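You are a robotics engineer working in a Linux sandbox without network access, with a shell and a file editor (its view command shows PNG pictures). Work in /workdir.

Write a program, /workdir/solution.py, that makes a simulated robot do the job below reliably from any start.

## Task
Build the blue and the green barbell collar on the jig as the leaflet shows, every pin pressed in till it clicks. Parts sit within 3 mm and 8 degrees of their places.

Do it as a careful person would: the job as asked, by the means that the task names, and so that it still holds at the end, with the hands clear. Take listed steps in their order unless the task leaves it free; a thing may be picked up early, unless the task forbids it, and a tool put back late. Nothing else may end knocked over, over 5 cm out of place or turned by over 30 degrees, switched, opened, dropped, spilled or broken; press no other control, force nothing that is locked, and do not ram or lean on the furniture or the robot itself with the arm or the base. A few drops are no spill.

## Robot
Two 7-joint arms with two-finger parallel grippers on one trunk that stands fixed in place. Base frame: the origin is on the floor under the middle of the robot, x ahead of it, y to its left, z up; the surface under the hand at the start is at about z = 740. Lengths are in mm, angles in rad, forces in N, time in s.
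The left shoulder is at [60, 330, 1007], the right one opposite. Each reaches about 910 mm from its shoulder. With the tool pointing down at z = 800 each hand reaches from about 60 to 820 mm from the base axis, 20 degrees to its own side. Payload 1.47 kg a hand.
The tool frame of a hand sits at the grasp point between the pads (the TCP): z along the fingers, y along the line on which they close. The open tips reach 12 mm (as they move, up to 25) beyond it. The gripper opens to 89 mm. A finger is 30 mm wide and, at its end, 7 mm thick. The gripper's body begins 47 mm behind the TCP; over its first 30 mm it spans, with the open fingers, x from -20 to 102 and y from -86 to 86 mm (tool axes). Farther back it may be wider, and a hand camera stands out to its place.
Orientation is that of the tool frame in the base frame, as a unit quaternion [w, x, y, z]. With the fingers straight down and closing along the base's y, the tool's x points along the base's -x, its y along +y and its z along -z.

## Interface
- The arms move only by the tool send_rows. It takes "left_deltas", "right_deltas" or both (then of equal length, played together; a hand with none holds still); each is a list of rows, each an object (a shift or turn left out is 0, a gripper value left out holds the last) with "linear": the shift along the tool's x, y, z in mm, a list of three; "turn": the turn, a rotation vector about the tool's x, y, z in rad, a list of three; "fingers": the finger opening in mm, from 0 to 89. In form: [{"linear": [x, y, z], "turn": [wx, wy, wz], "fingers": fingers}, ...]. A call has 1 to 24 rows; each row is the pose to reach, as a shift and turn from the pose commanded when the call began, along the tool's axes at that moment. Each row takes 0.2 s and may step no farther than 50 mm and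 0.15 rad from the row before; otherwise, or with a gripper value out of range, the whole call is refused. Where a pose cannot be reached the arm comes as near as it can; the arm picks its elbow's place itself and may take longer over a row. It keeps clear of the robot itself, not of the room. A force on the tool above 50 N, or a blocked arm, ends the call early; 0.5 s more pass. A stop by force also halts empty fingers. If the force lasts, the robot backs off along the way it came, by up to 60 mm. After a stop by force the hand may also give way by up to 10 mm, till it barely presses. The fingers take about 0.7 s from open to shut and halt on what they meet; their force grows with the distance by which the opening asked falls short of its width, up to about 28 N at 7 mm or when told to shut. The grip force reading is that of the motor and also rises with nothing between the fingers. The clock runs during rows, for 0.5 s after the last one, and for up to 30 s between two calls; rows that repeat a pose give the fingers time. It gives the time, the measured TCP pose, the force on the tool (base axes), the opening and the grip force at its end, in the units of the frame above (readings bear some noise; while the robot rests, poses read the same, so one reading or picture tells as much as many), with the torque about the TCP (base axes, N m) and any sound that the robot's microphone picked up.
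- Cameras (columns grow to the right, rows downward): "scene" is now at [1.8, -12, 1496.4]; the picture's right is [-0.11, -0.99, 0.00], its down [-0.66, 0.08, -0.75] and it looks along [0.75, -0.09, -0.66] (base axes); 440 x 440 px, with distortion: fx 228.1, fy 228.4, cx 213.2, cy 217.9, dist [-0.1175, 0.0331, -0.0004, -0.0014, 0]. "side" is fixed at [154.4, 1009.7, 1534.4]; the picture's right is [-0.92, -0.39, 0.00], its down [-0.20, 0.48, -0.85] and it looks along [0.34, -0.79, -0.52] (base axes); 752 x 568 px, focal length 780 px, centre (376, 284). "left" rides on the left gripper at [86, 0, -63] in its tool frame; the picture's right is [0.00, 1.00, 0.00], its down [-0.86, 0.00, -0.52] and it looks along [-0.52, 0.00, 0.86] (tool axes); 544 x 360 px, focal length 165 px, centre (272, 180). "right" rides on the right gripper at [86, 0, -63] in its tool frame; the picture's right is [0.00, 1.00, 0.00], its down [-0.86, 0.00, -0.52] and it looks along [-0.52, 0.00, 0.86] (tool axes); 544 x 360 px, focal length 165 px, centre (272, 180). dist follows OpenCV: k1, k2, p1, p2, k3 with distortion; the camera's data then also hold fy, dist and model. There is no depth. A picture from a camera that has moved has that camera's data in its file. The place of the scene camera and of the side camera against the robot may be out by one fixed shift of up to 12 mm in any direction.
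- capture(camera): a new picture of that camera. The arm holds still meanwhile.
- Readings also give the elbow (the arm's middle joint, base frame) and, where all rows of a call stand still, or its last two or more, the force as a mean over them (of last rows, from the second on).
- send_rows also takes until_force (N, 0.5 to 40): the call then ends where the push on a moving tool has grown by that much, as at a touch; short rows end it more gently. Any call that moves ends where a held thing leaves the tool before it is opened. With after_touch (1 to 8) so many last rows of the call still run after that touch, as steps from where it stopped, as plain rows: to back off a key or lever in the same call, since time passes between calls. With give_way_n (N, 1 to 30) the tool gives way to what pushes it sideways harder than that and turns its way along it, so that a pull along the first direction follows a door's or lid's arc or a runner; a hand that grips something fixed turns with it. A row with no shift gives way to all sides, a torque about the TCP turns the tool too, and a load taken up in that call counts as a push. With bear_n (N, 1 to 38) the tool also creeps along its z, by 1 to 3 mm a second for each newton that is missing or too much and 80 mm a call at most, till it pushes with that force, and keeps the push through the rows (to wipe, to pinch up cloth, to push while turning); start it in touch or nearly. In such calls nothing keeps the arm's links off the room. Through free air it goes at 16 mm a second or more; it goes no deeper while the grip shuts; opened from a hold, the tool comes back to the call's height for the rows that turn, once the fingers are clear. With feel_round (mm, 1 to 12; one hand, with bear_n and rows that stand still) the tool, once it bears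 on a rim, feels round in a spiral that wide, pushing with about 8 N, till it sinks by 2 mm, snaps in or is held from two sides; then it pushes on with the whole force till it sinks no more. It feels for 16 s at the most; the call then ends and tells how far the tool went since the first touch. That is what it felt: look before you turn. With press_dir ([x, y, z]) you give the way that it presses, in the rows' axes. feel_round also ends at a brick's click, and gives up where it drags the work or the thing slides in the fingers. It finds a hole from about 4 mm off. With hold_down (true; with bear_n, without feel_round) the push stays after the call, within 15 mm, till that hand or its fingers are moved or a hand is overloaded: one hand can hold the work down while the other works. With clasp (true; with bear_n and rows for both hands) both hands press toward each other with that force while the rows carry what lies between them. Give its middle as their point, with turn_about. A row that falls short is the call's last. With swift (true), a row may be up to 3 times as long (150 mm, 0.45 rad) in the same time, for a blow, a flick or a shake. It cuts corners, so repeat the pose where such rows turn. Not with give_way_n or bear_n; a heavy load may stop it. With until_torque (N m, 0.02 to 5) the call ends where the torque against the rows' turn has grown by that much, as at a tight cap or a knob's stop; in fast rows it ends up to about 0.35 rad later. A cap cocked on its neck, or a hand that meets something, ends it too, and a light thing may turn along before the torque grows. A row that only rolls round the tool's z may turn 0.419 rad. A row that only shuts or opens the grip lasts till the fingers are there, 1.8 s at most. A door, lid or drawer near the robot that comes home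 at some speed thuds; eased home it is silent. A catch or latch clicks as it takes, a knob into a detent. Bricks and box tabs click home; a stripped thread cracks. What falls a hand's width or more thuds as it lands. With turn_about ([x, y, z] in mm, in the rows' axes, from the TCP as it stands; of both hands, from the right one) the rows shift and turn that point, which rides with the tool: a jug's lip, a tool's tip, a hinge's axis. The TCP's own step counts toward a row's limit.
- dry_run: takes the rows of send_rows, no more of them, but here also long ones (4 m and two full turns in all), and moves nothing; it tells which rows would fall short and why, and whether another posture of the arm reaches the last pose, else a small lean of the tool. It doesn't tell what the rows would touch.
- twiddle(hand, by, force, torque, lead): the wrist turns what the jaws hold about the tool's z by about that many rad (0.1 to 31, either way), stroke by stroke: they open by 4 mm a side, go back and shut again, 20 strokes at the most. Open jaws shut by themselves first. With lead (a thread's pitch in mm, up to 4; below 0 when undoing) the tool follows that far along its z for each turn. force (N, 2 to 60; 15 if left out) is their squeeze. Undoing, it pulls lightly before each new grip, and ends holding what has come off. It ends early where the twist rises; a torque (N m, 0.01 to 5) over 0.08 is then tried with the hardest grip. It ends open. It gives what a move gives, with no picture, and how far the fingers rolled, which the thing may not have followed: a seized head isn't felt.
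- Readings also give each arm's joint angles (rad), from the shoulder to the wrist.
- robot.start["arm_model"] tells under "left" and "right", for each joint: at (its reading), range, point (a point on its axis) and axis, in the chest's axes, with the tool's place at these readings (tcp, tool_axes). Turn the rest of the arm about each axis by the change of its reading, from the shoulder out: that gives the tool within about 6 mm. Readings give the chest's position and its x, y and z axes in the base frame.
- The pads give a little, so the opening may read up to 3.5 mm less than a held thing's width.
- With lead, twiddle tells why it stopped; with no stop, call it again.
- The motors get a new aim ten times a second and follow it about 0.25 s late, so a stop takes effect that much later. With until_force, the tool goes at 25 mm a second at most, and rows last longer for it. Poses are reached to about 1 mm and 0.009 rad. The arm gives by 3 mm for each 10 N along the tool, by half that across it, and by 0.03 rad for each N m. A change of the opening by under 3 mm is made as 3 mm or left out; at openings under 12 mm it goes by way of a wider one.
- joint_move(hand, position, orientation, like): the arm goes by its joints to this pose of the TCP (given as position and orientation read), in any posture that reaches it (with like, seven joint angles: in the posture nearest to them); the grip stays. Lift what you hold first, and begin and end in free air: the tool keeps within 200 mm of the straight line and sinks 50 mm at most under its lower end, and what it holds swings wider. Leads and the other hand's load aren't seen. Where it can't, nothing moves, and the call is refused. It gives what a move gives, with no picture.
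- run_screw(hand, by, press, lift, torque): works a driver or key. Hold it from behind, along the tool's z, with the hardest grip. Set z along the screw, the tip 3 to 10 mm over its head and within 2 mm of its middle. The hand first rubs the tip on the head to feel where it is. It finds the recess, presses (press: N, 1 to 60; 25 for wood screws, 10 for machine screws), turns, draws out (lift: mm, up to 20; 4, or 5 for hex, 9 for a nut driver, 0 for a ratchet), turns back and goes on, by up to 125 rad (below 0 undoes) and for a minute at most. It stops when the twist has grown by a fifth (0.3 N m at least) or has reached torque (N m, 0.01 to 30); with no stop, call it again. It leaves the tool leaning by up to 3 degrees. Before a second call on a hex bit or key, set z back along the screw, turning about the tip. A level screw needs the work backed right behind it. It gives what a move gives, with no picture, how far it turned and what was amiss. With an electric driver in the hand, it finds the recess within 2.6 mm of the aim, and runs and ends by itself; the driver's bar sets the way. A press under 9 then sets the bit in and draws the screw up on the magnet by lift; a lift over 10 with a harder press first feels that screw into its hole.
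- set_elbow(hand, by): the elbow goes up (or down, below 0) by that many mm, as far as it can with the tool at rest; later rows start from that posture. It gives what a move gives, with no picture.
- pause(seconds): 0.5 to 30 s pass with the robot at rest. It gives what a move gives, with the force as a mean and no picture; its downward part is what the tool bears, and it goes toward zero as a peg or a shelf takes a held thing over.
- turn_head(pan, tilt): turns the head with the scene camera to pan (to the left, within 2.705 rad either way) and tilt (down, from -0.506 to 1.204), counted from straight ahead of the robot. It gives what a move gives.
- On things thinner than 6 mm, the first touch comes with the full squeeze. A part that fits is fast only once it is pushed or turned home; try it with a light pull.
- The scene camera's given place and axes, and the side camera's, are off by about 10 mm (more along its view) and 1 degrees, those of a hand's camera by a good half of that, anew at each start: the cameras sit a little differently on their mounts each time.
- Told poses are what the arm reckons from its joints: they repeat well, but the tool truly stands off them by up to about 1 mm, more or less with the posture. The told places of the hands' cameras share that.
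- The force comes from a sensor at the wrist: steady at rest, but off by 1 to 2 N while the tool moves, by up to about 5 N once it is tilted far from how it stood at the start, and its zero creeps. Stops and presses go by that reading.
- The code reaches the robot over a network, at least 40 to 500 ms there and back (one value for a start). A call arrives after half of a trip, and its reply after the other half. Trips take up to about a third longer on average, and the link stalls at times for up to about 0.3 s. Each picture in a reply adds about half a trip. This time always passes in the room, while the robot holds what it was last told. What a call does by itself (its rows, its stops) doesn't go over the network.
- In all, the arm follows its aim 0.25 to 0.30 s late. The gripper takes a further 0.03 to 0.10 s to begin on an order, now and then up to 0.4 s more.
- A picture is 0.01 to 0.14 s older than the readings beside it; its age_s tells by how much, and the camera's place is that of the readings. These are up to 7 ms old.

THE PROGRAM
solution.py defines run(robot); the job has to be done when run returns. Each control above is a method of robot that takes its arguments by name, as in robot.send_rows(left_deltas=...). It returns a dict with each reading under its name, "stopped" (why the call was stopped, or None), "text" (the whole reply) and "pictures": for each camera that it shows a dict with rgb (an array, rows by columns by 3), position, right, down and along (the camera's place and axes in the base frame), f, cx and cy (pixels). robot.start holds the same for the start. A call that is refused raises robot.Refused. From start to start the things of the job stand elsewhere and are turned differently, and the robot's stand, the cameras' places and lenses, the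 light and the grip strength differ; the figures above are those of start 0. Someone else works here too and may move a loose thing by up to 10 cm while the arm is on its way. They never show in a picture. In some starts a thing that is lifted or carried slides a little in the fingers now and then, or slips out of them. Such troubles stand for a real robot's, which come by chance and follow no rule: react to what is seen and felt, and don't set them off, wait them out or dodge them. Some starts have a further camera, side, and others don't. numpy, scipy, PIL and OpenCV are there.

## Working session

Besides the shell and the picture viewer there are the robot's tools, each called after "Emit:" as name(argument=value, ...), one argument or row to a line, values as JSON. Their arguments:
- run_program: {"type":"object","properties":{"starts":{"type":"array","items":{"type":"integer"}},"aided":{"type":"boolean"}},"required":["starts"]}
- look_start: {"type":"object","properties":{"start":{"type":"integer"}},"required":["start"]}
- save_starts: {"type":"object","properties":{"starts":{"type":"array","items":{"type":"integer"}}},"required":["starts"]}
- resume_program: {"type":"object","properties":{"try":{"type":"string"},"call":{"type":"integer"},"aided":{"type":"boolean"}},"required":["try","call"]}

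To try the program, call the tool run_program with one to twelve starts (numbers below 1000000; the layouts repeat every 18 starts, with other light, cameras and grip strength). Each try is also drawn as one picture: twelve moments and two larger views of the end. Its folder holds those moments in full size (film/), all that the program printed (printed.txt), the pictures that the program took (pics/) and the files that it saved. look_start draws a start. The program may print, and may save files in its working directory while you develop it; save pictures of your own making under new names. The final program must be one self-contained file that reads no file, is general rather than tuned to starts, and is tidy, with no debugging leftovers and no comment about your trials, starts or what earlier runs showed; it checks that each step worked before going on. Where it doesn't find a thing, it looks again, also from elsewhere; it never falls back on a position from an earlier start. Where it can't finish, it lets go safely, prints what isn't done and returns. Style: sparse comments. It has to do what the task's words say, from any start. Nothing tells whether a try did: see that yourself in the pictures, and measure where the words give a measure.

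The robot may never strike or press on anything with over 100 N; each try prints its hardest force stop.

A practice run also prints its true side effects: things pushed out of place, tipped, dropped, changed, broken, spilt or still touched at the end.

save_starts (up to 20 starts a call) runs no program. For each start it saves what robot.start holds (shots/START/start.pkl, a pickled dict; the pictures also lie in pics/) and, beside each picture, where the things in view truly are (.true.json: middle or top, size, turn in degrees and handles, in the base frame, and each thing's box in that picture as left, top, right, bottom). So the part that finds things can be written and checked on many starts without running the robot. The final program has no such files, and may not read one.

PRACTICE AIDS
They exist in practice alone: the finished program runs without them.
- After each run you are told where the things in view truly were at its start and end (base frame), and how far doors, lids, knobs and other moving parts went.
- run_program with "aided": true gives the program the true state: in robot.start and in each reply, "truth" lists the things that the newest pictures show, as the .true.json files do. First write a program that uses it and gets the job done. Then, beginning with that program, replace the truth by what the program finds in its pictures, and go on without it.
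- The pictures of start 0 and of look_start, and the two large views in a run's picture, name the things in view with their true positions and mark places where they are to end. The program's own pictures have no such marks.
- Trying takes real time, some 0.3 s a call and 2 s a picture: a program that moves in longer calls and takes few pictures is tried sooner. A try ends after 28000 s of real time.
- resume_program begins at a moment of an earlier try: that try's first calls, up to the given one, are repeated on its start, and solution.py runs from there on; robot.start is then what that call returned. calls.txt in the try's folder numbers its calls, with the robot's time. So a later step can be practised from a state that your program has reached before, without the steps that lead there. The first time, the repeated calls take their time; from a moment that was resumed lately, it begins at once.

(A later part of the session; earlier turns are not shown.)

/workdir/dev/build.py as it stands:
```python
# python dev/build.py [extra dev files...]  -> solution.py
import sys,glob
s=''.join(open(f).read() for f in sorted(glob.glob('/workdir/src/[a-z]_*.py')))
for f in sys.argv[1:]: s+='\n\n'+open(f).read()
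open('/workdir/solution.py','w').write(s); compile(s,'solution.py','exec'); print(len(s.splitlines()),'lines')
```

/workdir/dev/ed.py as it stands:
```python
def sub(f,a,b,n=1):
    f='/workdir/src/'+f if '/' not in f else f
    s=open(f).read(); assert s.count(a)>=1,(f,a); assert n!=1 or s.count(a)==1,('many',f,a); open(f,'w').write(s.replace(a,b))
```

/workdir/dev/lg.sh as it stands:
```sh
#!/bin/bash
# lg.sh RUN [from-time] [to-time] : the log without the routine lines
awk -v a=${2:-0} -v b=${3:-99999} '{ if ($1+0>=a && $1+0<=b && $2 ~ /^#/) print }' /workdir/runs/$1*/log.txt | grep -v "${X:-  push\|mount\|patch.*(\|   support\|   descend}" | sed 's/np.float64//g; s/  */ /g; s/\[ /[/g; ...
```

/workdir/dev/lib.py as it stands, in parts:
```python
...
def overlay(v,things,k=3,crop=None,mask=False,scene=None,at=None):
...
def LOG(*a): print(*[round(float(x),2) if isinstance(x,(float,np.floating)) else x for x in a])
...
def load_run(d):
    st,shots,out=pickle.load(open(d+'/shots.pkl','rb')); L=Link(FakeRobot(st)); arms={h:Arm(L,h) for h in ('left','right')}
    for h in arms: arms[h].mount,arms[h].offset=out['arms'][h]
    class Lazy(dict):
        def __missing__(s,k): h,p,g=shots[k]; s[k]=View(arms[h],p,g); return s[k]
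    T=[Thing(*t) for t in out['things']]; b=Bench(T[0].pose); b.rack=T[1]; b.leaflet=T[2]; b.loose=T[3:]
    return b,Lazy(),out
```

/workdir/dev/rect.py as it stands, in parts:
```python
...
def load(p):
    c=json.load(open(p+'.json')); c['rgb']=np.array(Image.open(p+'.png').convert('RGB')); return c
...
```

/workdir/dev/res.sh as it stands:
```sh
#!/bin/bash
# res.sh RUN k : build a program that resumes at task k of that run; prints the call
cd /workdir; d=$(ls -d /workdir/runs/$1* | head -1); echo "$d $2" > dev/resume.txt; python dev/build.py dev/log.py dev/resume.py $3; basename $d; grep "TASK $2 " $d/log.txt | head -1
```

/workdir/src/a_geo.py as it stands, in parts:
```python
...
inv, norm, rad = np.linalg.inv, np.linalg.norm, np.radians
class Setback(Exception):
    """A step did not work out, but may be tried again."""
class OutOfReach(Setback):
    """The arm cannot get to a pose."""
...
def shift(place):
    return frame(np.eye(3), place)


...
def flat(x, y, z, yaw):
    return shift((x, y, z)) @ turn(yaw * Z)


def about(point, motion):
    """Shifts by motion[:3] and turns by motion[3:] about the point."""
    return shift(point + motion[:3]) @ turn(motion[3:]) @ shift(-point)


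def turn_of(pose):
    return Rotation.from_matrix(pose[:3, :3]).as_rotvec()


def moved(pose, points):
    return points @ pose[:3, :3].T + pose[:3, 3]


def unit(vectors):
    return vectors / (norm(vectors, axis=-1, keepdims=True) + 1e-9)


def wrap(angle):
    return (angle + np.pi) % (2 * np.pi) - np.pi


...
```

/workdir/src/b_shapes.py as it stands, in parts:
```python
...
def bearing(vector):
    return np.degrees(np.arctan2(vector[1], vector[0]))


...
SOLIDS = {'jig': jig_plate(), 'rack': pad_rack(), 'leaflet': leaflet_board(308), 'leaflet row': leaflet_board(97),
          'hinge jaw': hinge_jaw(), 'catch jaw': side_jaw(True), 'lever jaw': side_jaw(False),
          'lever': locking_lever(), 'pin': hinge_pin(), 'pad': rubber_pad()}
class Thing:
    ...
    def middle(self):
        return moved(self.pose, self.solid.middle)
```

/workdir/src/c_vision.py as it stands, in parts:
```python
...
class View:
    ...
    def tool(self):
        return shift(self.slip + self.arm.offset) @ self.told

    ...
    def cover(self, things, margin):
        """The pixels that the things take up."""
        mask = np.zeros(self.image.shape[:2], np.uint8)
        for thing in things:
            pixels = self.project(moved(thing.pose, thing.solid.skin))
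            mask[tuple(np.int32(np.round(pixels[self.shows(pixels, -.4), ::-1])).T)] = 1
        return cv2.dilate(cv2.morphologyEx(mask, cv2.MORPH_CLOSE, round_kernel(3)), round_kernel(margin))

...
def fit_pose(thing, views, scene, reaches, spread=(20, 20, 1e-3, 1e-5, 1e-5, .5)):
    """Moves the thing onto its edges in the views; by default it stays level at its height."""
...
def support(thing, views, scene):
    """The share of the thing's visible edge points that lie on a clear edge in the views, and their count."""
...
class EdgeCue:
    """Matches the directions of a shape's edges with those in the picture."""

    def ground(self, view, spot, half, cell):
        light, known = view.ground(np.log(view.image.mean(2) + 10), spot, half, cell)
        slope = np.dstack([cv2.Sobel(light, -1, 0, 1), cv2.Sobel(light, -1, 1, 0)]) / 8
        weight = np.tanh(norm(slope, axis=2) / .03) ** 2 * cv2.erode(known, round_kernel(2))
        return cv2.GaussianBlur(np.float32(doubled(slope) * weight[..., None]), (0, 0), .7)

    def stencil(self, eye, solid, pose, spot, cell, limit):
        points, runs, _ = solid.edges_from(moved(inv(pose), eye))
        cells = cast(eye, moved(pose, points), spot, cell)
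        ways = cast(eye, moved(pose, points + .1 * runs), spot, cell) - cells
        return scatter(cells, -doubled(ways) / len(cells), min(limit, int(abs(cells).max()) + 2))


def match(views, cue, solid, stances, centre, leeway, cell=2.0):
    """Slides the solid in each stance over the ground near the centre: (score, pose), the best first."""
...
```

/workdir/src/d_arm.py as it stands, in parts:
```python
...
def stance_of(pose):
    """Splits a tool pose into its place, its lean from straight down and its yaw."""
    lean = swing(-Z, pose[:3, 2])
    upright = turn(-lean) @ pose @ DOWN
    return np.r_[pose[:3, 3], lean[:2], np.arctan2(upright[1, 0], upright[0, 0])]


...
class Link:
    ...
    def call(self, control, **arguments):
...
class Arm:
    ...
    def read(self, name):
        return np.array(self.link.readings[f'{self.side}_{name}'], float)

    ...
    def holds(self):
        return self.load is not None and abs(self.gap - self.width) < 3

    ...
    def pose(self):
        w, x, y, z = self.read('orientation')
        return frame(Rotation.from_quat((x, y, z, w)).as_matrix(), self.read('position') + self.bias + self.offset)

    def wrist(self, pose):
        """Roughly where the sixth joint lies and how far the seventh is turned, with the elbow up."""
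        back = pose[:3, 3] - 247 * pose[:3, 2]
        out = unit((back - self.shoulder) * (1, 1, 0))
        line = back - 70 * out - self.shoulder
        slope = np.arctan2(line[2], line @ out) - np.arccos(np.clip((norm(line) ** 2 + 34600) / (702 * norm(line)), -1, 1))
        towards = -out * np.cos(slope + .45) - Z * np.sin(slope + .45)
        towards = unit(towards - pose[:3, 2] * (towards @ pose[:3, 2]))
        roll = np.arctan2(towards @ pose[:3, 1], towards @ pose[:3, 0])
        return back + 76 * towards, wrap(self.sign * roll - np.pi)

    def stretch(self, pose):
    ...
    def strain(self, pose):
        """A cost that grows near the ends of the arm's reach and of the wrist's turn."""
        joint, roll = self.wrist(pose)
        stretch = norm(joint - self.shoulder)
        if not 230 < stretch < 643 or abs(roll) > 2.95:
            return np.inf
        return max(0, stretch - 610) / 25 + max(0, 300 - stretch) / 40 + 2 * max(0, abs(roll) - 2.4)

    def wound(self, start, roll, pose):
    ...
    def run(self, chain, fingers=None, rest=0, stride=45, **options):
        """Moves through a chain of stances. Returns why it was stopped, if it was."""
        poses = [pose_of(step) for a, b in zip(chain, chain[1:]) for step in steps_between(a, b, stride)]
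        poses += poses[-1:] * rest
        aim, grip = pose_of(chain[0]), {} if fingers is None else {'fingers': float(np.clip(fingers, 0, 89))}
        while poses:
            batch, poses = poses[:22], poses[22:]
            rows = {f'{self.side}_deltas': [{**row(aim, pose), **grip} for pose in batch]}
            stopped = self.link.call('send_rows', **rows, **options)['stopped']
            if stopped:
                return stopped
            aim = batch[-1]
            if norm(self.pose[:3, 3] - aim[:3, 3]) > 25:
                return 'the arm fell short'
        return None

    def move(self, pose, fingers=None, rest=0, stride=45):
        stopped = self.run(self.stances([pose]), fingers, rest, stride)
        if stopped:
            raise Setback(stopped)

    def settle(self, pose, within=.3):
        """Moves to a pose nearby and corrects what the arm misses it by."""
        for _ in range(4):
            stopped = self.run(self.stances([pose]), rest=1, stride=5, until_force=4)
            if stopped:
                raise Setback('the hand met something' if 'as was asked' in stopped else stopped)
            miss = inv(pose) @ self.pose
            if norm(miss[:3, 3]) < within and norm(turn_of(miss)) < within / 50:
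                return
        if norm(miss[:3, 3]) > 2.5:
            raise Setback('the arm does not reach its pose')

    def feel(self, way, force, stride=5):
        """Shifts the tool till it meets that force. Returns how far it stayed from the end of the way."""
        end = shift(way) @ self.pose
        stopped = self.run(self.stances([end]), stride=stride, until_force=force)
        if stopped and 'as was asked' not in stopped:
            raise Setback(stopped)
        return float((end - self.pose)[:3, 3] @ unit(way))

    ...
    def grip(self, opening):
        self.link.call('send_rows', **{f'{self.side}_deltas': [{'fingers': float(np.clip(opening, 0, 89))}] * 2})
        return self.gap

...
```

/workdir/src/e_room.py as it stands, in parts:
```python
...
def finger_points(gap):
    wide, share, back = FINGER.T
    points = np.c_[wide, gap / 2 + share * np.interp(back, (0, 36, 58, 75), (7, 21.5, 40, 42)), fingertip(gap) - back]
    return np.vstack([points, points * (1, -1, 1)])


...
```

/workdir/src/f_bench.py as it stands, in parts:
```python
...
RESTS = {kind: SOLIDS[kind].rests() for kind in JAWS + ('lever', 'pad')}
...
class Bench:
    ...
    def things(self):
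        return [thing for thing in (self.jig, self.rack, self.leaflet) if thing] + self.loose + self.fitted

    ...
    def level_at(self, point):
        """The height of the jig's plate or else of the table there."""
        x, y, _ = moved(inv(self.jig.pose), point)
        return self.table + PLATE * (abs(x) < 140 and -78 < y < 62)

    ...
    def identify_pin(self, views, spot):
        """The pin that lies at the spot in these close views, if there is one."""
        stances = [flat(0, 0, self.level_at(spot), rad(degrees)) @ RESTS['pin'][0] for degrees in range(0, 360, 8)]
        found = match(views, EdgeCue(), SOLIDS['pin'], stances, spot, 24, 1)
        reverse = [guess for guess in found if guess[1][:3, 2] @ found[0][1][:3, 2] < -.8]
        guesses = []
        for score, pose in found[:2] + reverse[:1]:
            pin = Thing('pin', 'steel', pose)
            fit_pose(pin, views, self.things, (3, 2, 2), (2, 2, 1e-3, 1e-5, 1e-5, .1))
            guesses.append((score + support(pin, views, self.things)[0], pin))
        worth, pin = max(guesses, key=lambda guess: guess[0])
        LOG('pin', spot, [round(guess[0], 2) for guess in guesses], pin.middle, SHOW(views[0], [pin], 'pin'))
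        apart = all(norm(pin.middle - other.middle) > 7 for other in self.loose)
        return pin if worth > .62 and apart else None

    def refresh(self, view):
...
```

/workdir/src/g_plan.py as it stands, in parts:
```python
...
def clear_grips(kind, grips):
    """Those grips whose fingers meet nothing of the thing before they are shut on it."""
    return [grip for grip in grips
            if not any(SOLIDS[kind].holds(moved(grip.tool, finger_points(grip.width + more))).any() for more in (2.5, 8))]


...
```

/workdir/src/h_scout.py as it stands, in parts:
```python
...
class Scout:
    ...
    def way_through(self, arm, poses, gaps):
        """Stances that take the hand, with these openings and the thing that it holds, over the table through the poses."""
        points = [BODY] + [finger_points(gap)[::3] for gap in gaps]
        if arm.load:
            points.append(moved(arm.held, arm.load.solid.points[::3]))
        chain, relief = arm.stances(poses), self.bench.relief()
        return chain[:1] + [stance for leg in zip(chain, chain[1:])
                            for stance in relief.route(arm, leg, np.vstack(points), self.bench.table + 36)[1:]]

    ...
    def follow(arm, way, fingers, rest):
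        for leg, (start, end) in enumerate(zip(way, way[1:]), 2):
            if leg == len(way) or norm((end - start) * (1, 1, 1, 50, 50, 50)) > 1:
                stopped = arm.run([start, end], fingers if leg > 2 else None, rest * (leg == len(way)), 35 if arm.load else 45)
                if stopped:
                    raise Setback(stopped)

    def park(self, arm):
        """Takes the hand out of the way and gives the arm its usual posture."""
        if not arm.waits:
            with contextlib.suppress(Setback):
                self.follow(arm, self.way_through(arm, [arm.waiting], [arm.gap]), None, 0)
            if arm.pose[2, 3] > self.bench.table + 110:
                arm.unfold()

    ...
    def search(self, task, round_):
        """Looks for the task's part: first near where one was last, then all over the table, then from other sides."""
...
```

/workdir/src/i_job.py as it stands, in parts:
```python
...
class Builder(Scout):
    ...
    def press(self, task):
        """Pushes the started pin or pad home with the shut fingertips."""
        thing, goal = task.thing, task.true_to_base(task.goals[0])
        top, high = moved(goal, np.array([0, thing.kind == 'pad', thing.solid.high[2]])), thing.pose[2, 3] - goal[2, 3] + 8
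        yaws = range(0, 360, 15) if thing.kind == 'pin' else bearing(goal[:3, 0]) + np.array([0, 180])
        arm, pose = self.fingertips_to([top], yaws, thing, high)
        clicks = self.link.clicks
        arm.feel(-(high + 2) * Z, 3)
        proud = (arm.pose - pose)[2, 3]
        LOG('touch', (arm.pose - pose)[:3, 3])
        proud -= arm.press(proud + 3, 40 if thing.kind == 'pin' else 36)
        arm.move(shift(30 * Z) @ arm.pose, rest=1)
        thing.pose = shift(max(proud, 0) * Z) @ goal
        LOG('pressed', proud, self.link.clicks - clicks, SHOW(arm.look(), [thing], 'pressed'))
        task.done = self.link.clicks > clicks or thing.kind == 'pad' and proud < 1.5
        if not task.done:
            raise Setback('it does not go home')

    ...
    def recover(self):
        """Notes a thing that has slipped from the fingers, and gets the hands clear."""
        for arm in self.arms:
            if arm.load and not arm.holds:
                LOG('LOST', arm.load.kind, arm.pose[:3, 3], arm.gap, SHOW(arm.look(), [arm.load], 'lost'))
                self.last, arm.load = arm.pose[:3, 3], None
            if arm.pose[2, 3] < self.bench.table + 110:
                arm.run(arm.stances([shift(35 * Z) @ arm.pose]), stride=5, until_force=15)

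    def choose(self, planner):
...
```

View /workdir/v/a.png

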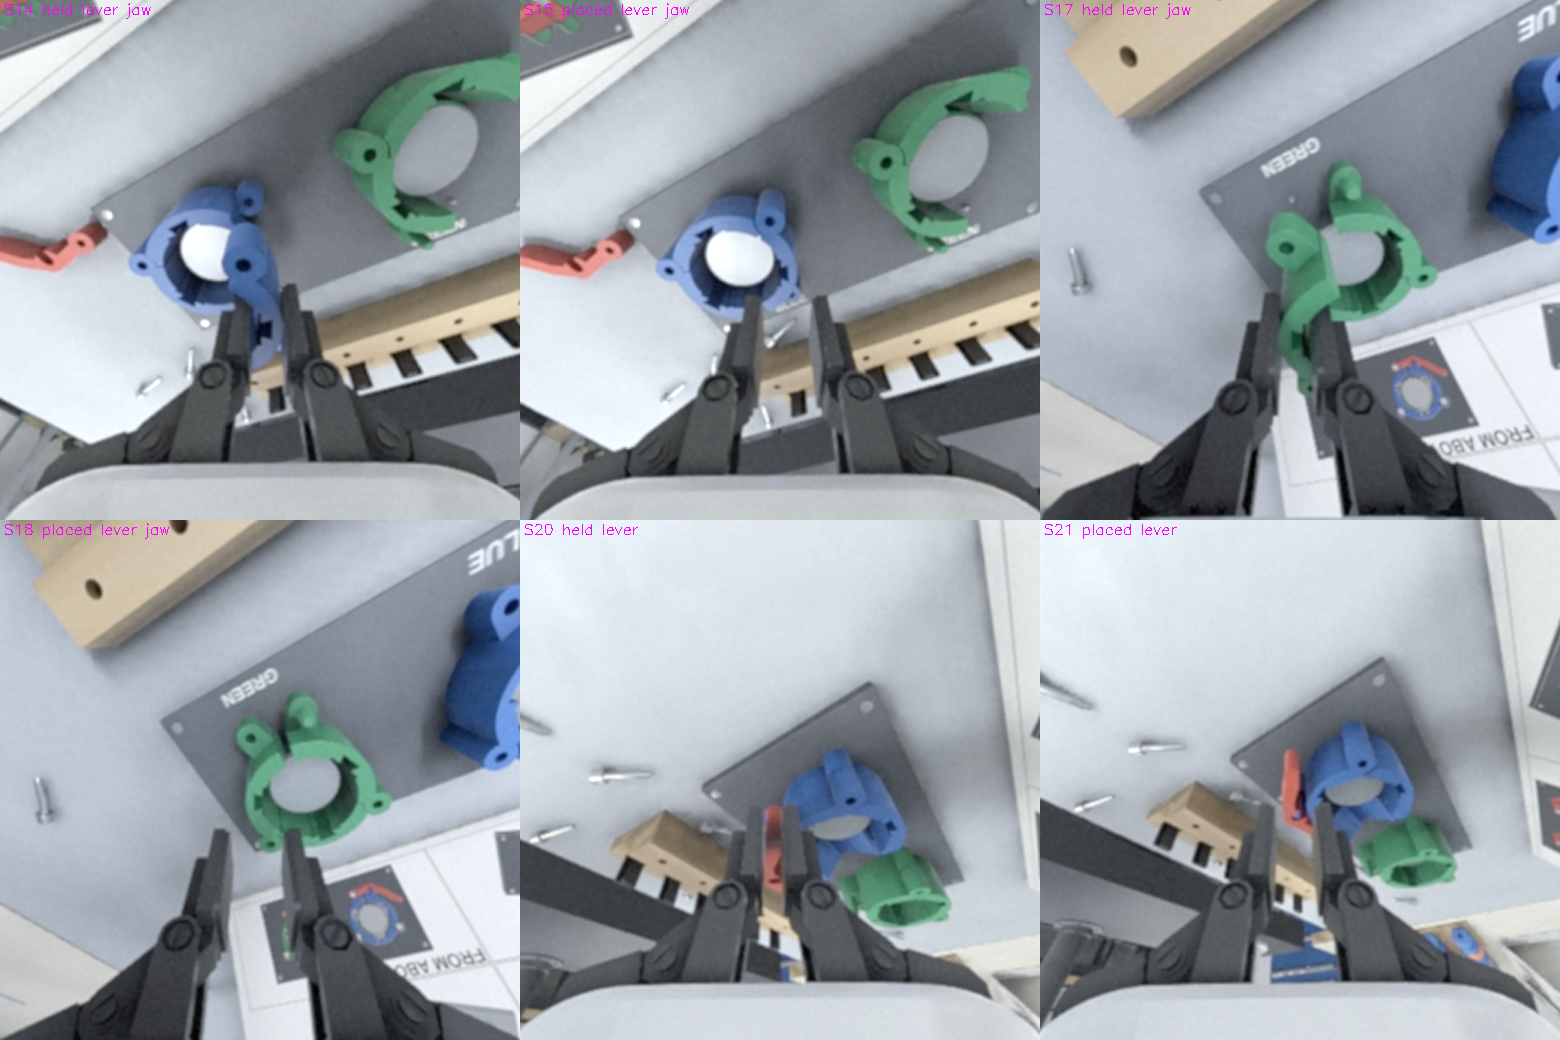

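```bash
cd /workdir && cat > dev/h3.py <<'EOF'
exec(open('/workdir/dev/lib.py').read())
b,V,out=load_run('/workdir/runs/017_start3'); S=out['shows']
ims=[]
for k,z,c in ((19,1.4,0),(20,5,500)):
    n,slip,T,tag=S[k]; v=V[n]; T=[Thing(*t) for t in T]
    print(k,v.tool[:3,3],np.degrees(stance_of(v.tool)[3:]),T[0].pose[:3,3],bearing(T[0].pose[:3,0]))
    im=overlay(v,T[:1] if k==19 else [],z,c or None,at=T[0].middle); ims.append(im[:500])
cv2.imwrite('/workdir/v/a.png',np.hstack(ims)[...,::-1])
EOF
python dev/h3.py; sed -n 355,366p runs/017_start3/calls.txt
```

```text
19 [656.6  235.62 818.87] [  -6.3     4.77 -126.43] [667.84 168.54 740.15] -90.82449378336982
20 [563.41 132.86 832.14] [  -6.58    4.57 -126.08] [577.76  69.14 790.91] -89.16815040392157
355 562.7 s send_rows
356 563.9 s send_rows
357 565.6 s send_rows
358 567.2 s send_rows
359 568.5 s send_rows
360 568.8 s dry_run
361 570.1 s send_rows
362 571.9 s send_rows
363 573.3 s send_rows
364 573.6 s capture
365 575.4 s send_rows
366 576.6 s send_rows
```

View /workdir/v/a.png

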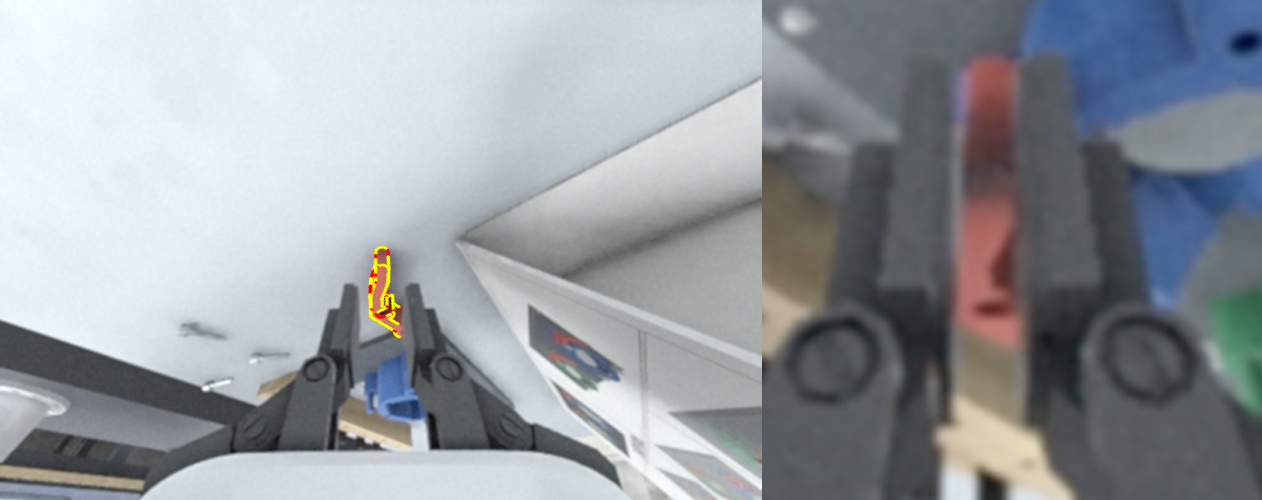

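```bash
cd /workdir && cat > dev/h3.py <<'EOF'
exec(open('/workdir/dev/lib.py').read())
b,V,out=load_run('/workdir/runs/017_start15'); S=out['shows']
n,slip,T,tag=S[46]; T=[Thing(*t) for t in T]
ims=[overlay(V[k],T+[b.rack,b.jig],3,520,at=T[0].middle) for k in (n,n+1)]
cv2.imwrite('/workdir/v/a.png',np.hstack(ims)[...,::-1]); print(n)
EOF
python dev/h3.py
```

```text
91
```

View /workdir/v/a.png

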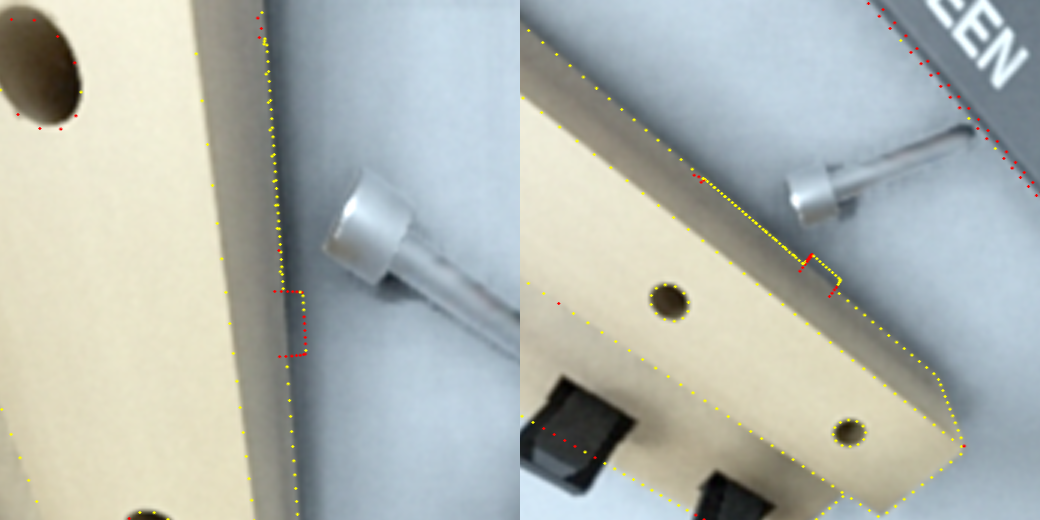

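```bash
cd /workdir && python - <<'EOF'
exec(open('/workdir/dev/ed.py').read())
sub('d_arm.py','''        """Roughly where the sixth joint lies and how far the seventh is turned, with the elbow up."""
''','''        """With the elbow up, roughly: where the sixth joint lies, how far the seventh is turned, and how far the wrist
        is from being straight or bent backwards."""
''')
sub('d_arm.py','''        towards = -out * np.cos(slope + .45) - Z * np.sin(slope + .45)
        towards = unit(towards - pose[:3, 2] * (towards @ pose[:3, 2]))
        roll = np.arctan2(towards @ pose[:3, 1], towards @ pose[:3, 0])
        return back + 76 * towards, wrap(self.sign * roll - np.pi)
''','''        forearm, side = out * np.cos(slope + .45) + Z * np.sin(slope + .45), np.array([-out[1], out[0], 0])
        x, y, _ = -forearm @ pose[:3, :3]
        bend = np.hypot(pose[:3, 2] @ side, max(0, pose[:3, 2] @ np.cross(side, forearm)))
        return back + 76 * unit(pose[:3, :2] @ (x, y)), wrap(self.sign * np.arctan2(y, x) - np.pi), bend
''')
sub('d_arm.py','''        joint, roll = self.wrist(pose)
        stretch = norm(joint - self.shoulder)
        if not 230 < stretch < 643 or abs(roll) > 2.95:
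            return np.inf
        return max(0, stretch - 610) / 25 + max(0, 300 - stretch) / 40 + 2 * max(0, abs(roll) - 2.4)
''','''        joint, roll, bend = self.wrist(pose)
        stretch = norm(joint - self.shoulder)
        if not 230 < stretch < 643 or abs(roll) > 2.95 or bend < .2:
            return np.inf
        return max(0, stretch - 610) / 25 + max(0, 300 - stretch) / 40 + 2 * max(0, abs(roll) - 2.4) + 10 * max(0, .5 - bend)
''')
EOF
cat > dev/h3.py <<'EOF'
exec(open('/workdir/dev/lib.py').read())
for r in ('017_start3','017_start15','014_start4'):
  b,V,out=load_run('/workdir/runs/'+r); S=out['shows']
  for k,(n,slip,T,tag) in enumerate(S):
    if tag=='held' and T[0][0]=='pin':
        v=V[n]; p=shift(-15*Z)@v.tool; print(r,k,v.arm.side,p[:3,3].round(),p[:3,2].round(2),np.round(v.arm.wrist(p)[1:],2),round(v.arm.strain(p),1))
EOF
python dev/h3.py; grep "#609\|#619" runs/017_start3/log.txt | cut -c1-400
```

```text
017_start3 34 right [515.  32. 818.] [ 0.53  0.64 -0.56] [-1.83  0.25] 2.5
017_start15 28 left [507.  46. 818.] [ 0.82  0.14 -0.56] [1.9  0.77] 0.0
017_start15 33 right [595.  83. 827.] [-0.    0.52 -0.85] [1.97 0.96] 0.0
017_start15 38 right [596.   7. 816.] [ 0.    0.87 -0.5 ] [-1.77  0.94] 0.0
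017_start15 43 right [ 528. -111.  826.] [ 0.   0.6 -0.8] [1.49 0.94] 0.0
014_start4 27 right [515. -17. 817.] [ 0.56  0.66 -0.5 ] [-2.24  0.36] 1.4
014_start4 41 right [576.  50. 827.] [ 0.59  0.11 -0.8 ] [-2.32  0.73] 0.0
014_start4 46 left [605.   3. 821.] [-0.27 -0.74 -0.61] [1.42 1.  ] 0.0
014_start4 52 right [ 509. -138.  825.] [ 0.59 -0.11 -0.8 ] [-1.94  0.7 ] 0.0
 958 #609    > right hand out of reach, approached as far as the arm can: row 18 (row 18: joint 5, 7 at its end (1 is at the shoulder); short by 2.0 mm and 0.07 rad)
 970 #619    dry 5 [-0.3  0.5  0.9  2.1 -3.   0.2 -3. ] right hand would fall short: row 3, 4, 5 (row 3: the arm is stretched; short by 4.0 mm and 0.157 rad; another posture of the arm reaches the last pose)
```

```bash
cd /workdir && python - <<'EOF'
exec(open('/workdir/dev/ed.py').read())
sub('d_arm.py','or bend < .2:','or bend < .33:')
sub('d_arm.py','10 * max(0, .5 - bend)','8 * max(0, .6 - bend)')
sub('d_arm.py','''            stopped = self.link.call('send_rows', **rows, **options)['stopped']
            if stopped:
                return stopped
            aim = batch[-1]
            if norm(self.pose[:3, 3] - aim[:3, 3]) > 25:
                return 'the arm fell short'
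        return None

    def move(self, pose, fingers=None, rest=0, stride=45):
        stopped = self.run(self.stances([pose]), fingers, rest, stride)
        if stopped:
            raise Setback(stopped)

    def settle(self, pose, within=.3):
        """Moves to a pose nearby and corrects what the arm misses it by."""
        for _ in range(4):
            stopped = self.run(self.stances([pose]), rest=1, stride=5, until_force=4)
            if stopped:
                raise Setback('the hand met something' if 'as was asked' in stopped else stopped)
''','''            reply, aim = self.link.call('send_rows', **rows, **options), batch[-1]
            if 'as was asked' in str(reply['stopped']):
                return True
            if reply['stopped']:
                raise Setback(reply['stopped'])
            miss = inv(aim) @ self.pose
            if 'out of reach' in reply['text'] and max(norm(miss[:3, 3]), 60 * norm(turn_of(miss))) > (2 if options else 12):
                raise OutOfReach(f'the {self.side} arm fell short')
        return False

    def move(self, pose, fingers=None, rest=0, stride=45):
        self.run(self.stances([pose]), fingers, rest, stride)

    def settle(self, pose, within=.3):
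        """Moves to a pose nearby and corrects what the arm misses it by."""
        for _ in range(4):
            if self.run(self.stances([pose]), rest=1, stride=5, until_force=4):
                raise Setback('the hand met something')
''')
sub('d_arm.py','''        """Moves through a chain of stances. Returns why it was stopped, if it was."""''','''        """Moves through a chain of stances. Returns whether it ended at the force that the options ask for."""''')
sub('d_arm.py','''            raise Setback('the arm does not reach its pose')''','''            raise OutOfReach(f'the {self.side} arm fell short')''')
sub('d_arm.py','''        stopped = self.run(self.stances([end]), stride=stride, until_force=force)
        if stopped and 'as was asked' not in stopped:
            raise Setback(stopped)
''','''        self.run(self.stances([end]), stride=stride, until_force=force)
''')
sub('h_scout.py','''                stopped = arm.run([start, end], fingers if leg > 2 else None, rest * (leg == len(way)), 35 if arm.load else 45)
                if stopped:
                    raise Setback(stopped)
''','''                arm.run([start, end], fingers if leg > 2 else None, rest * (leg == len(way)), 35 if arm.load else 45)
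''')
sub('h_scout.py','''        if arm.load:
            points.append(moved(arm.held, arm.load.solid.points[::3]))
''','''        for tilt in (-.14, .14) if arm.load else ():
            slid = about(18 * Z, np.r_[3 * Z, tilt * Y]) @ arm.held
            points.append(moved(slid, arm.load.solid.points[::4]))
''')
sub('i_job.py','''                arm.run(arm.stances([shift(35 * Z) @ arm.pose]), stride=5, until_force=15)
''','''                with contextlib.suppress(Setback):
                    arm.feel(35 * Z, 15)
''')
sub('g_plan.py','''    """Those grips whose fingers meet nothing of the thing before they are shut on it."""
    return [grip for grip in grips
            if not any(SOLIDS[kind].holds(moved(grip.tool, finger_points(grip.width + more))).any() for more in (2.5, 8))]
''','''    """Those grips whose fingers meet nothing of the thing before they are shut on it. Hiding it behind them costs."""
    solid = SOLIDS[kind]
    return [grip._replace(cost=grip.cost + max(0, -moved(inv(grip.tool), solid.middle)[0] - 15) / 12) for grip in grips
            if not any(solid.holds(moved(grip.tool, finger_points(grip.width + more))).any() for more in (2.5, 8))]
''')
sub('c_vision.py','''    """Matches the directions of a shape's edges with those in the picture."""

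    def ground(self, view, spot, half, cell):
        light, known = view.ground(np.log(view.image.mean(2) + 10), spot, half, cell)
''','''    """Matches the directions of a shape's edges with those in the picture, apart from the given things."""

    def __init__(self, others=()):
        self.others = others

    def ground(self, view, spot, half, cell):
        light, known = view.ground(np.log(view.image.mean(2) + 10), spot, half, cell)
        known &= view.ground(1 - view.cover(self.others, 0), spot, half, cell)[0]
''')
sub('b_shapes.py','''        return moved(self.pose, self.solid.middle)
''','''        return moved(self.pose, self.solid.middle)

    def overlap(self, others):
        """The share of its skin that lies within the other things."""
        skin = moved(self.pose, self.solid.skin)
        return sum(other.solid.holds(moved(inv(other.pose), skin)).mean() for other in others if other is not self)
''')
sub('f_bench.py','''        stances = [flat(0, 0, self.level_at(spot), rad(degrees)) @ RESTS['pin'][0] for degrees in range(0, 360, 8)]
        found = match(views, EdgeCue(), SOLIDS['pin'], stances, spot, 24, 1)
        reverse = [guess for guess in found if guess[1][:3, 2] @ found[0][1][:3, 2] < -.8]
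        guesses = []
        for score, pose in found[:2] + reverse[:1]:
            pin = Thing('pin', 'steel', pose)
            fit_pose(pin, views, self.things, (3, 2, 2), (2, 2, 1e-3, 1e-5, 1e-5, .1))
            guesses.append((score + support(pin, views, self.things)[0], pin))
''','''        level = self.level_at(spot)
        stances = [flat(0, 0, level, rad(degrees)) @ RESTS['pin'][0] for degrees in range(0, 360, 8)]
        others = [thing for thing in self.things if thing is not self.jig or level == self.table]
        found = match(views, EdgeCue(others), SOLIDS['pin'], stances, spot, 24, 1)
        reverse = [guess for guess in found if guess[1][:3, 2] @ found[0][1][:3, 2] < -.8]
        guesses = []
        for score, pose in found[:3] + reverse[:2]:
            pin = Thing('pin', 'steel', pose)
            fit_pose(pin, views, self.things, (3, 2, 2), (2, 2, 1e-3, 1e-5, 1e-5, .1))
            guesses.append((score + support(pin, views, self.things)[0] - 2 * pin.overlap(self.things), pin))
''')
sub('f_bench.py','''        apart = all(norm(pin.middle - other.middle) > 7 for other in self.loose)
        return pin if worth > .62 and apart else None
''','''        return pin if worth > .62 else None
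''')
sub('i_job.py','''        arm.feel(-(high + 2) * Z, 3)
        proud = (arm.pose - pose)[2, 3]
        LOG('touch', (arm.pose - pose)[:3, 3])
''','''        arm.feel(-(high + 6) * Z, 3)
        proud = (arm.pose - pose)[2, 3]
        LOG('touch', (arm.pose - pose)[:3, 3])
        if proud < -4:
            self.bench.fitted.remove(thing)
            self.last, task.thing = top, None
            raise Setback(f'the {thing.kind} is not where it was put')
''')
EOF
cat > dev/h4.py <<'EOF'
exec(open('/workdir/dev/lib.py').read())
SHOW=lambda *a:''
for r in sys.argv[1:]:
  b,V,out=load_run(glob.glob('/workdir/runs/'+r+'*')[0]); S=out['shows']; b.loose=[t for t in b.loose if t.kind!='pin']
  import re
  for l in open(glob.glob('/workdir/runs/'+r+'*')[0]+'/log.txt'):
    m=re.search(r' pin \[(.*?)\] (\[.*\]) (\[.*\]) S(\d+)',l)
    if m:
        n=S[int(m[4])][0]; print('was',m[2].replace('np.float64',''),m[3],end=' -> '); 
        import io; f=io.StringIO()
        with contextlib.redirect_stdout(f): b.identify_pin([V[n],V[n+1]],np.array(m[1].split(),float))
        print(f.getvalue().replace('np.float64','').split(']',1)[1].strip())
EOF
python dev/h4.py 017_start15 017_start3 014_start4
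```

```text
was [(0.79), (0.88), (0.71)] [ 324.1 -155.7  745.1] -> [(0.77), (0.87), (0.74), (0.71), (0.62)] [ 324.1  -155.69  745.13]
was [(0.92), (0.87), (0.69)] [ 323.7 -155.9  745.1] -> [(0.8), (0.86), (0.75), (0.73), (0.59)] [ 323.98 -155.9   745.13]
was [(0.96), (0.84), (0.59)] [ 387.1 -224.4  745.1] -> [(0.96), (0.85), (0.83), (0.59), (0.7)] [ 387.12 -224.42  745.13]
was [(0.99), (0.8), (0.72)] [329.8  20.3 745.1] -> [(0.98), (0.81), (0.84), (0.72), (0.57)] [329.79  20.26 745.13]
was [(0.84), (0.8), (0.58)] [496.8 199.3 745.1] -> [(0.83), (0.79), (0.58), (0.58), (0.6)] [496.83 199.35 745.13]
was [(0.6), (0.61), (0.83)] [447.2 -86.7 745.1] -> [(0.6), (0.56), (0.8), (-0.03), (0.47)] [470.58 -87.98 745.13]
was [(1.1), (0.81), (0.67)] [471.5  93.  745.7] -> [(1.11), (0.79), (0.66), (0.66), (0.74)] [471.53  93.   745.71]
was [(0.88), (0.88), (0.55)] [468.5  92.2 745.7] -> [(0.97), (0.84), (0.96), (0.69), (0.63)] [468.69  92.19 745.71]
was [(1.03), (0.79), (0.67)] [464.3 110.5 745.7] -> [(1.01), (1.0), (0.76), (0.66), (0.71)] [464.34 110.54 745.71]
was [(0.77), (1.06), (0.7)] [464.7 117.  745.7] -> [(1.05), (0.65), (0.34), (0.7), (0.68)] [464.71 117.03 745.71]
was [(0.77), (0.73), (0.65)] [452.1 183.  745.7] -> [(0.77), (0.72), (0.72), (0.64), (0.65)] [452.07 183.   745.71]
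was [(1.03), (0.84), (0.8)] [ 401.5 -353.2  745.7] -> [(1.03), (0.86), (0.82), (0.81), (0.67)] [ 401.51 -353.18  745.71]
was [(0.89), (0.92), (0.64)] [ 401.9 -354.1  745.7] -> [(1.08), (0.91), (0.84), (0.69), (0.58)] [ 401.51 -353.18  745.71]
was [(0.83), (0.79), (0.75)] [ 389.9 -439.5  745.7] -> [(0.82), (0.78), (0.77), (0.76), (0.78)] [ 389.87 -439.53  745.71]
was [(0.86), (0.86), (0.74)] [ 379.5 -413.4  745.7] -> [(0.84), (0.85), (0.81), (0.76), (0.73)] [ 380.13 -413.19  745.71]
was [(0.88), (0.87), (0.72)] [ 379.7 -419.6  745.7] -> [(0.86), (0.87), (0.82), (0.69), (0.69)] [ 378.69 -414.57  745.71]
was [(1.07), (0.96), (0.74)] [ 382.8 -407.9  745.7] -> [(1.07), (0.95), (0.82), (0.74), (0.66)] [ 382.79 -407.91  745.71]
was [(1.08), (0.96), (0.36)] [ 369.4 -403.8  745.7] -> [(1.07), (0.96), (0.9), (0.37), (0.24)] [ 369.38 -403.79  745.71]
was [(0.98), (0.97), (0.69)] [362.7 138.4 745.7] -> [(0.98), (0.97), (0.73), (0.63), (0.58)] [362.7  138.45 745.71]
was [(1.03), (0.81), (0.76)] [ 366.1 -253.9  745.7] -> [(1.04), (0.8), (0.86), (0.77), (0.68)] [ 366.1  -253.88  745.71]
was [(1.05), (0.86), (0.55)] [ 367.  -253.6  745.7] -> [(1.06), (0.8), (0.82), (0.64), (0.66)] [ 367.36 -253.43  745.71]
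was [(1.01), (0.75), (0.74)] [668.8  33.2 745.7] -> [(1.01), (0.75), (0.84), (0.77), (0.73)] [668.77  33.23 745.71]
```

```bash
cd /workdir && dev/res.sh 017_start15 12
```

```text
1897 lines
017_start15
1032 #773 TASK 12 pin of the green catch jaw
```

Emit:
resume_program(
  try="017_start15",
  call=773,
)

```text
start 15: the program ran to its end; ended at 1972 s after 688 calls; force stops 0; side effects: none; picture: runs/018_start15/film.png
truly, at the start (base frame, mm): hinge jaw middle [645.0, 310.0, 760.0], turned -80.0 degrees; catch jaw middle [598.0, 211.0, 760.0], turned 114.0 degrees; lever jaw middle [539.0, 339.0, 760.0], turned -95.0 degrees; locking lever middle [383.0, 360.0, 750.0], turned -42.0 degrees; rubber pad middle [387.0, 112.0, 760.0], turned 0.0 degrees; rubber pad middle [387.0, 66.0, 760.0], turned 0.0 degrees; rubber pad middle [387.0, 20.0, 760.0], turned 0.0 degrees; hinge jaw middle [456.0, -215.0, 760.0], turned -110.0 degrees; catch jaw middle [639.0, -176.0, 760.0], turned 91.0 degrees; lever jaw middle [537.0, -279.0, 760.0], turned -156.0 degrees; locking lever middle [380.0, -345.0, 750.0], turned 144.0 degrees; rubber pad middle [387.0, -26.0, 760.0], turned 0.0 degrees; rubber pad middle [387.0, -72.0, 760.0], turned 0.0 degrees; rubber pad middle [387.0, -118.0, 760.0], turned 0.0 degrees; hinge pin middle [335.0, 26.0, 745.0], turned 24.0 degrees; hinge pin middle [504.0, 198.0, 745.0], turned 57.0 degrees
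truly, at the end (base frame, mm): hinge jaw middle [601.0, 68.0, 770.0], turned -90.0 degrees; catch jaw middle [562.0, 91.0, 770.0], turned -90.0 degrees; lever jaw middle [562.0, 44.0, 770.0], turned -90.0 degrees; locking lever middle [539.0, 85.0, 780.0], turned -90.0 degrees; rubber pad middle [561.0, 94.0, 770.0], turned 117.0 degrees; rubber pad middle [604.0, 67.0, 770.0], turned 0.0 degrees; rubber pad middle [562.0, 41.0, 770.0], turned -117.0 degrees; hinge jaw middle [601.0, -73.0, 770.0], turned -90.0 degrees; catch jaw middle [562.0, -49.0, 770.0], turned -90.0 degrees; lever jaw middle [563.0, -96.0, 770.0], turned -90.0 degrees; locking lever middle [539.0, -55.0, 780.0], turned -90.0 degrees; rubber pad middle [562.0, -47.0, 770.0], turned 117.0 degrees; rubber pad middle [605.0, -73.0, 770.0], turned 0.0 degrees; rubber pad middle [562.0, -99.0, 770.0], turned -117.0 degrees; hinge pin middle [596.0, 31.0, 778.0], turned -104.0 degrees; hinge pin middle [529.0, -90.0, 779.0], turned -75.0 degrees
```

```bash
cd /workdir; X="  push\|mount\|patch.*(\|   support\|   descend\|deliver\| base \|TASK" dev/lg.sh 018_start15 | cut -c1-140 | head -130
```

```text
1044 #783 pin [463.2 -87.3 743.6] [(0.63), (0.62), (0.54), (0.02), (0.49)] [459.4 -105.1 745.1] S0
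1044 #783 SWEEP left 11.33 [-0.1 -88. 0.]
1069 #793 SETBACK the hand met something
1072 #794 SWEEP right 11.33 [-0.1 -88. 0.]
1092 #805 SETBACK the hand met something
1094 #806 SWEEP left 11.33 [-0.1 -88. 0.]
1116 #817 SETBACK the hand met something
1118 #818 SWEEP right 12.03 [-0.1 -88. 0.]
1137 #828 SETBACK the hand met something
1140 #829 SWEEP right 14.73 [-0.1 -88. 0.]
1162 #843 SETBACK the fingers met something on the way down
1164 #844 SWEEP right 14.89 [-0.1 -88. 0.]
1192 #861 swept 88.0 32.8 S1
1206 #874 pin [472.4 -150.2 746.6] [(0.72), (0.91), (0.36), (0.36), (0.48)] [471.6 -139.7 745.1] S2
1206 #874 SWEEP left 10.65 [-0.1 -56. 0.]
1238 #893 swept 56.0 0.7 S3
1258 #907 pin [470.1 -183.9 740.3] [(0.55), (0.57), (0.46), (0.36), (0.31)] [489.3 -170.6 745.1] S4
1276 #920 pin [431.2 260.7 743.6] [(0.99), (0.75), (0.79), (0.7), (0.67)] [434.6 262.4 745.1] S5
1276 #922 PLAN pin of the green catch jaw left 3.46 True opening 27.8 lean 42.0 42.0
1286 #927 relocate pin 0.65 134 [434.7 262. 745.1] S6
1295 #934 grip pin gap 11.5 width 11.8 miss [-0.5 0.2 -1.7] [0.4 0.2 -0.2]
1309 #941 inspect pin anchor 0.74 1320 [1.2 0.8 0.4] held 0.81 98 1 [0.4 -0.4 0.8] [0.2 0.1 -0.1] S7
1315 #945 probe [0. 0.] 20.54 [-0.5 0.8 20.5] [0.2 -0.2 0.]
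1319 #949 started ((0.4572243561798876), 110) S8
1326 #956 touch [0.2 -1.3 20.5]
1345 #971 > heard: snap
1347 #974 pressed 0.35 1 S9
1367 #986 pin [745.2 -157.3 743.6] [(0.44), (0.47), (0.44), (0.44), (0.41)] [731. -165.8 745.1] S10
1444 #1054 patch blue [558.1 51.7 754.6] None
1444 #1054 glints [(0.68, ([489., -169.])), (0.58, ([749., -157.])), (0.54, ([447., -151.])), (0.53, ([695., 243.])), (0.52, ([697., 215.]))
1469 #1066 pin [489.2 -169.3 743.6] [(1.07), (0.84), (0.74), (0.6), (0.76)] [490.8 -165.5 745.1] S11
1469 #1068 PLAN pin of the green lever jaw right 0.85 True opening 27.8 lean 24.0 60.0
1478 #1073 relocate pin 0.72 125 [489. -166.3 745.1] S12
1486 #1080 grip pin gap 11.5 width 11.8 miss [0. 0.1 -0.8] [0.1 1.5 -2.3]
1497 #1087 inspect pin anchor 0.80 1037 [0.4 0.2 -0.3] held 0.60 47 1 [-0.2 0.1 0.] [0. -0.5 0.1] S13
1504 #1092 probe [0. 0.] 19.55 [-1.4 -0.6 19.5] [0.6 2.9 -4.]
1508 #1096 started ((0.3370043121386265), 69) S14
1514 #1102 touch [0.2 -0.2 15.2]
1527 #1112 > heard: snap
1529 #1115 pressed 0.33 1 S15
1536 #1120 PLAN pad of the blue hinge jaw left 0.0 True opening 24 lean 0.0 0.0
1544 #1125 relocate pad 0.8 142 [386.5 66.6 759.6] S16
1555 #1133 grip pad gap 8.0 width 8 miss [0.2 -0.2 -0.6] [0.3 -0.2 -0.6]
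1560 #1139 inspect pad anchor 0.81 1037 [0.2 -0.8 0.5] held 0.97 104 1 [-0. -0. -0.] [-0.1 0.1 0.] S17
1567 #1144 probe [0. 0.] 15.85 [-0.2 -1.1 15.9] [0.2 0. -0.7]
1572 #1148 started ((0.5742039556133336), 145) S18
1580 #1156 touch [-0. 0.8 -2.]
1598 #1171 pressed -2.33 0 S19
1598 #1173 PLAN pad of the blue catch jaw left 0.0 True opening 24 lean 0.0 0.0
1601 #1177 relocate pad 0.77 142 [386.5 112.5 759.6] S20
1612 #1185 grip pad gap 8.0 width 8 miss [-0.5 -0.3 -0.2] [0. 0.1 -0.4]
1623 #1192 inspect pad anchor 0.79 1467 [0.4 -0.3 0.8] held 0.73 104 1 [0.2 0. 0.2] [-0.2 0.1 0.1] S21
1630 #1197 probe [0. 0.] 16.17 [-0.1 0.1 16.2] [-0.2 -0.3 -0.7]
1635 #1201 started ((0.5914688176034313), 152) S22
1641 #1207 touch [1.2 -0.2 -1.8]
1657 #1221 pressed -1.68 0 S23
1657 #1223 PLAN pad of the blue lever jaw left 0.0 True opening 24 lean 0.0 0.0
1667 #1228 relocate pad 0.79 142 [386.4 20.9 759.6] S24
1677 #1235 grip pad gap 8.0 width 8 miss [0.3 0.4 0.1] [-0.3 0. -0.4]
1684 #1241 inspect pad anchor 0.72 1900 [0.2 -0.4 0.6] held 0.75 106 1 [0.1 -0.2 0.2] [0.1 -0. 0.1] S25
1691 #1246 probe [0. 0.] 15.53 [-0. -0.2 15.5] [0.2 0. -0.4]
1696 #1250 started ((0.5194562260921185), 143) S26
1705 #1259 touch [-0.5 -0.7 -1.8]
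1721 #1273 pressed -2.14 0 S27
1730 #1278 PLAN pad of the green hinge jaw right 0.0 True opening 24 lean 0.0 0.0
1737 #1282 relocate pad 0.82 130 [386.5 -72.5 759.6] S28
1746 #1289 grip pad gap 8.0 width 8 miss [0.2 0.1 -0.2] [0.2 1.6 -2.3]
1752 #1295 inspect pad anchor 0.81 1140 [0.4 -0.3 -0.2] held 0.84 101 1 [0.2 -0.1 0.1] [0.2 0.2 0.1] S29
1759 #1300 probe [0. 0.] 15.7 [-0.3 -0.6 15.7] [0.2 1.7 -2.3]
1763 #1304 started ((0.4226416043613268), 115) S30
1769 #1310 touch [-0.2 -0.3 -0.5]
1786 #1325 pressed -0.74 0 S31
1792 #1330 PLAN pad of the green catch jaw left 0.0 True opening 24 lean 0.0 0.0
1800 #1335 relocate pad 0.9 142 [386.6 -25.4 759.6] S32
1808 #1341 grip pad gap 8.0 width 8 miss [-0.1 -0.1 -0.] [-0.2 0. 0.1]
1820 #1348 inspect pad anchor 0.81 1254 [0.8 0.2 0.9] held 0.81 106 1 [0.1 -0.2 0.2] [-0.1 0. 0.1] S33
1827 #1353 probe [0. 0.] 16.33 [-0.3 -0.3 16.3] [0. 0. -0.2]
1831 #1357 started ((0.5977812321394081), 149) S34
1838 #1363 touch [-0.2 -0.2 -2.1]
1860 #1381 pressed -1.86 0 S35
1870 #1386 PLAN pad of the green lever jaw right 0.0 True opening 24 lean 0.0 0.0
1876 #1390 relocate pad 0.82 130 [386.6 -118.3 759.6] S36
1886 #1398 grip pad gap 8.0 width 8 miss [-0.1 0. -0.9] [-0.1 1.8 -2.7]
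1894 #1404 inspect pad anchor 0.81 956 [-0.1 0.1 -0.5] held 0.74 99 1 [0. 0. 0.] [0.1 -0.1 0.1] S37
1900 #1409 probe [0. 0.] 15.85 [0.1 -1.3 15.8] [-0.1 1.9 -2.7]
1905 #1413 started ((0.3784166793685314), 121) S38
1914 #1422 touch [0.8 0.9 -0.7]
1930 #1436 pressed -0.8 0 S39
1947 #1447 collar hinge jaw of the blue collar 0.89 0.78 [0.2 0.5 -0.] [0.3 0.2 0.4]
1947 #1447 collar catch jaw of the blue collar 0.87 0.9 [-0.5 0.1 0.2] [0.2 -0. 0.5]
1947 #1447 collar lever jaw of the blue collar 0.81 1.09 [-0.1 0.2 0.6] [0.2 -0.1 0.7]
1947 #1447 collar lever of the blue collar 0.87 1.82 [-0.9 0.1 -0.1] [-0.7 -0.1 0.9]
1947 #1447 S40
1965 #1458 collar hinge jaw of the green collar 0.92 0.77 [0.2 0.1 0.3] [0.2 -0.3 0.4]
1965 #1458 collar catch jaw of the green collar 0.9 0.6 [-0.1 -0.2 0.4] [0.1 -0.4 0.]
1965 #1458 collar lever jaw of the green collar 0.89 0.69 [0.1 0. 0.5] [0.3 0. 0.1]
1965 #1458 collar lever of the green collar 0.85 0.88 [-0.3 -0.2 0.] [-0.5 0.2 0.6]
1965 #1458 S41
1972 #1461 END real 2238.07
```

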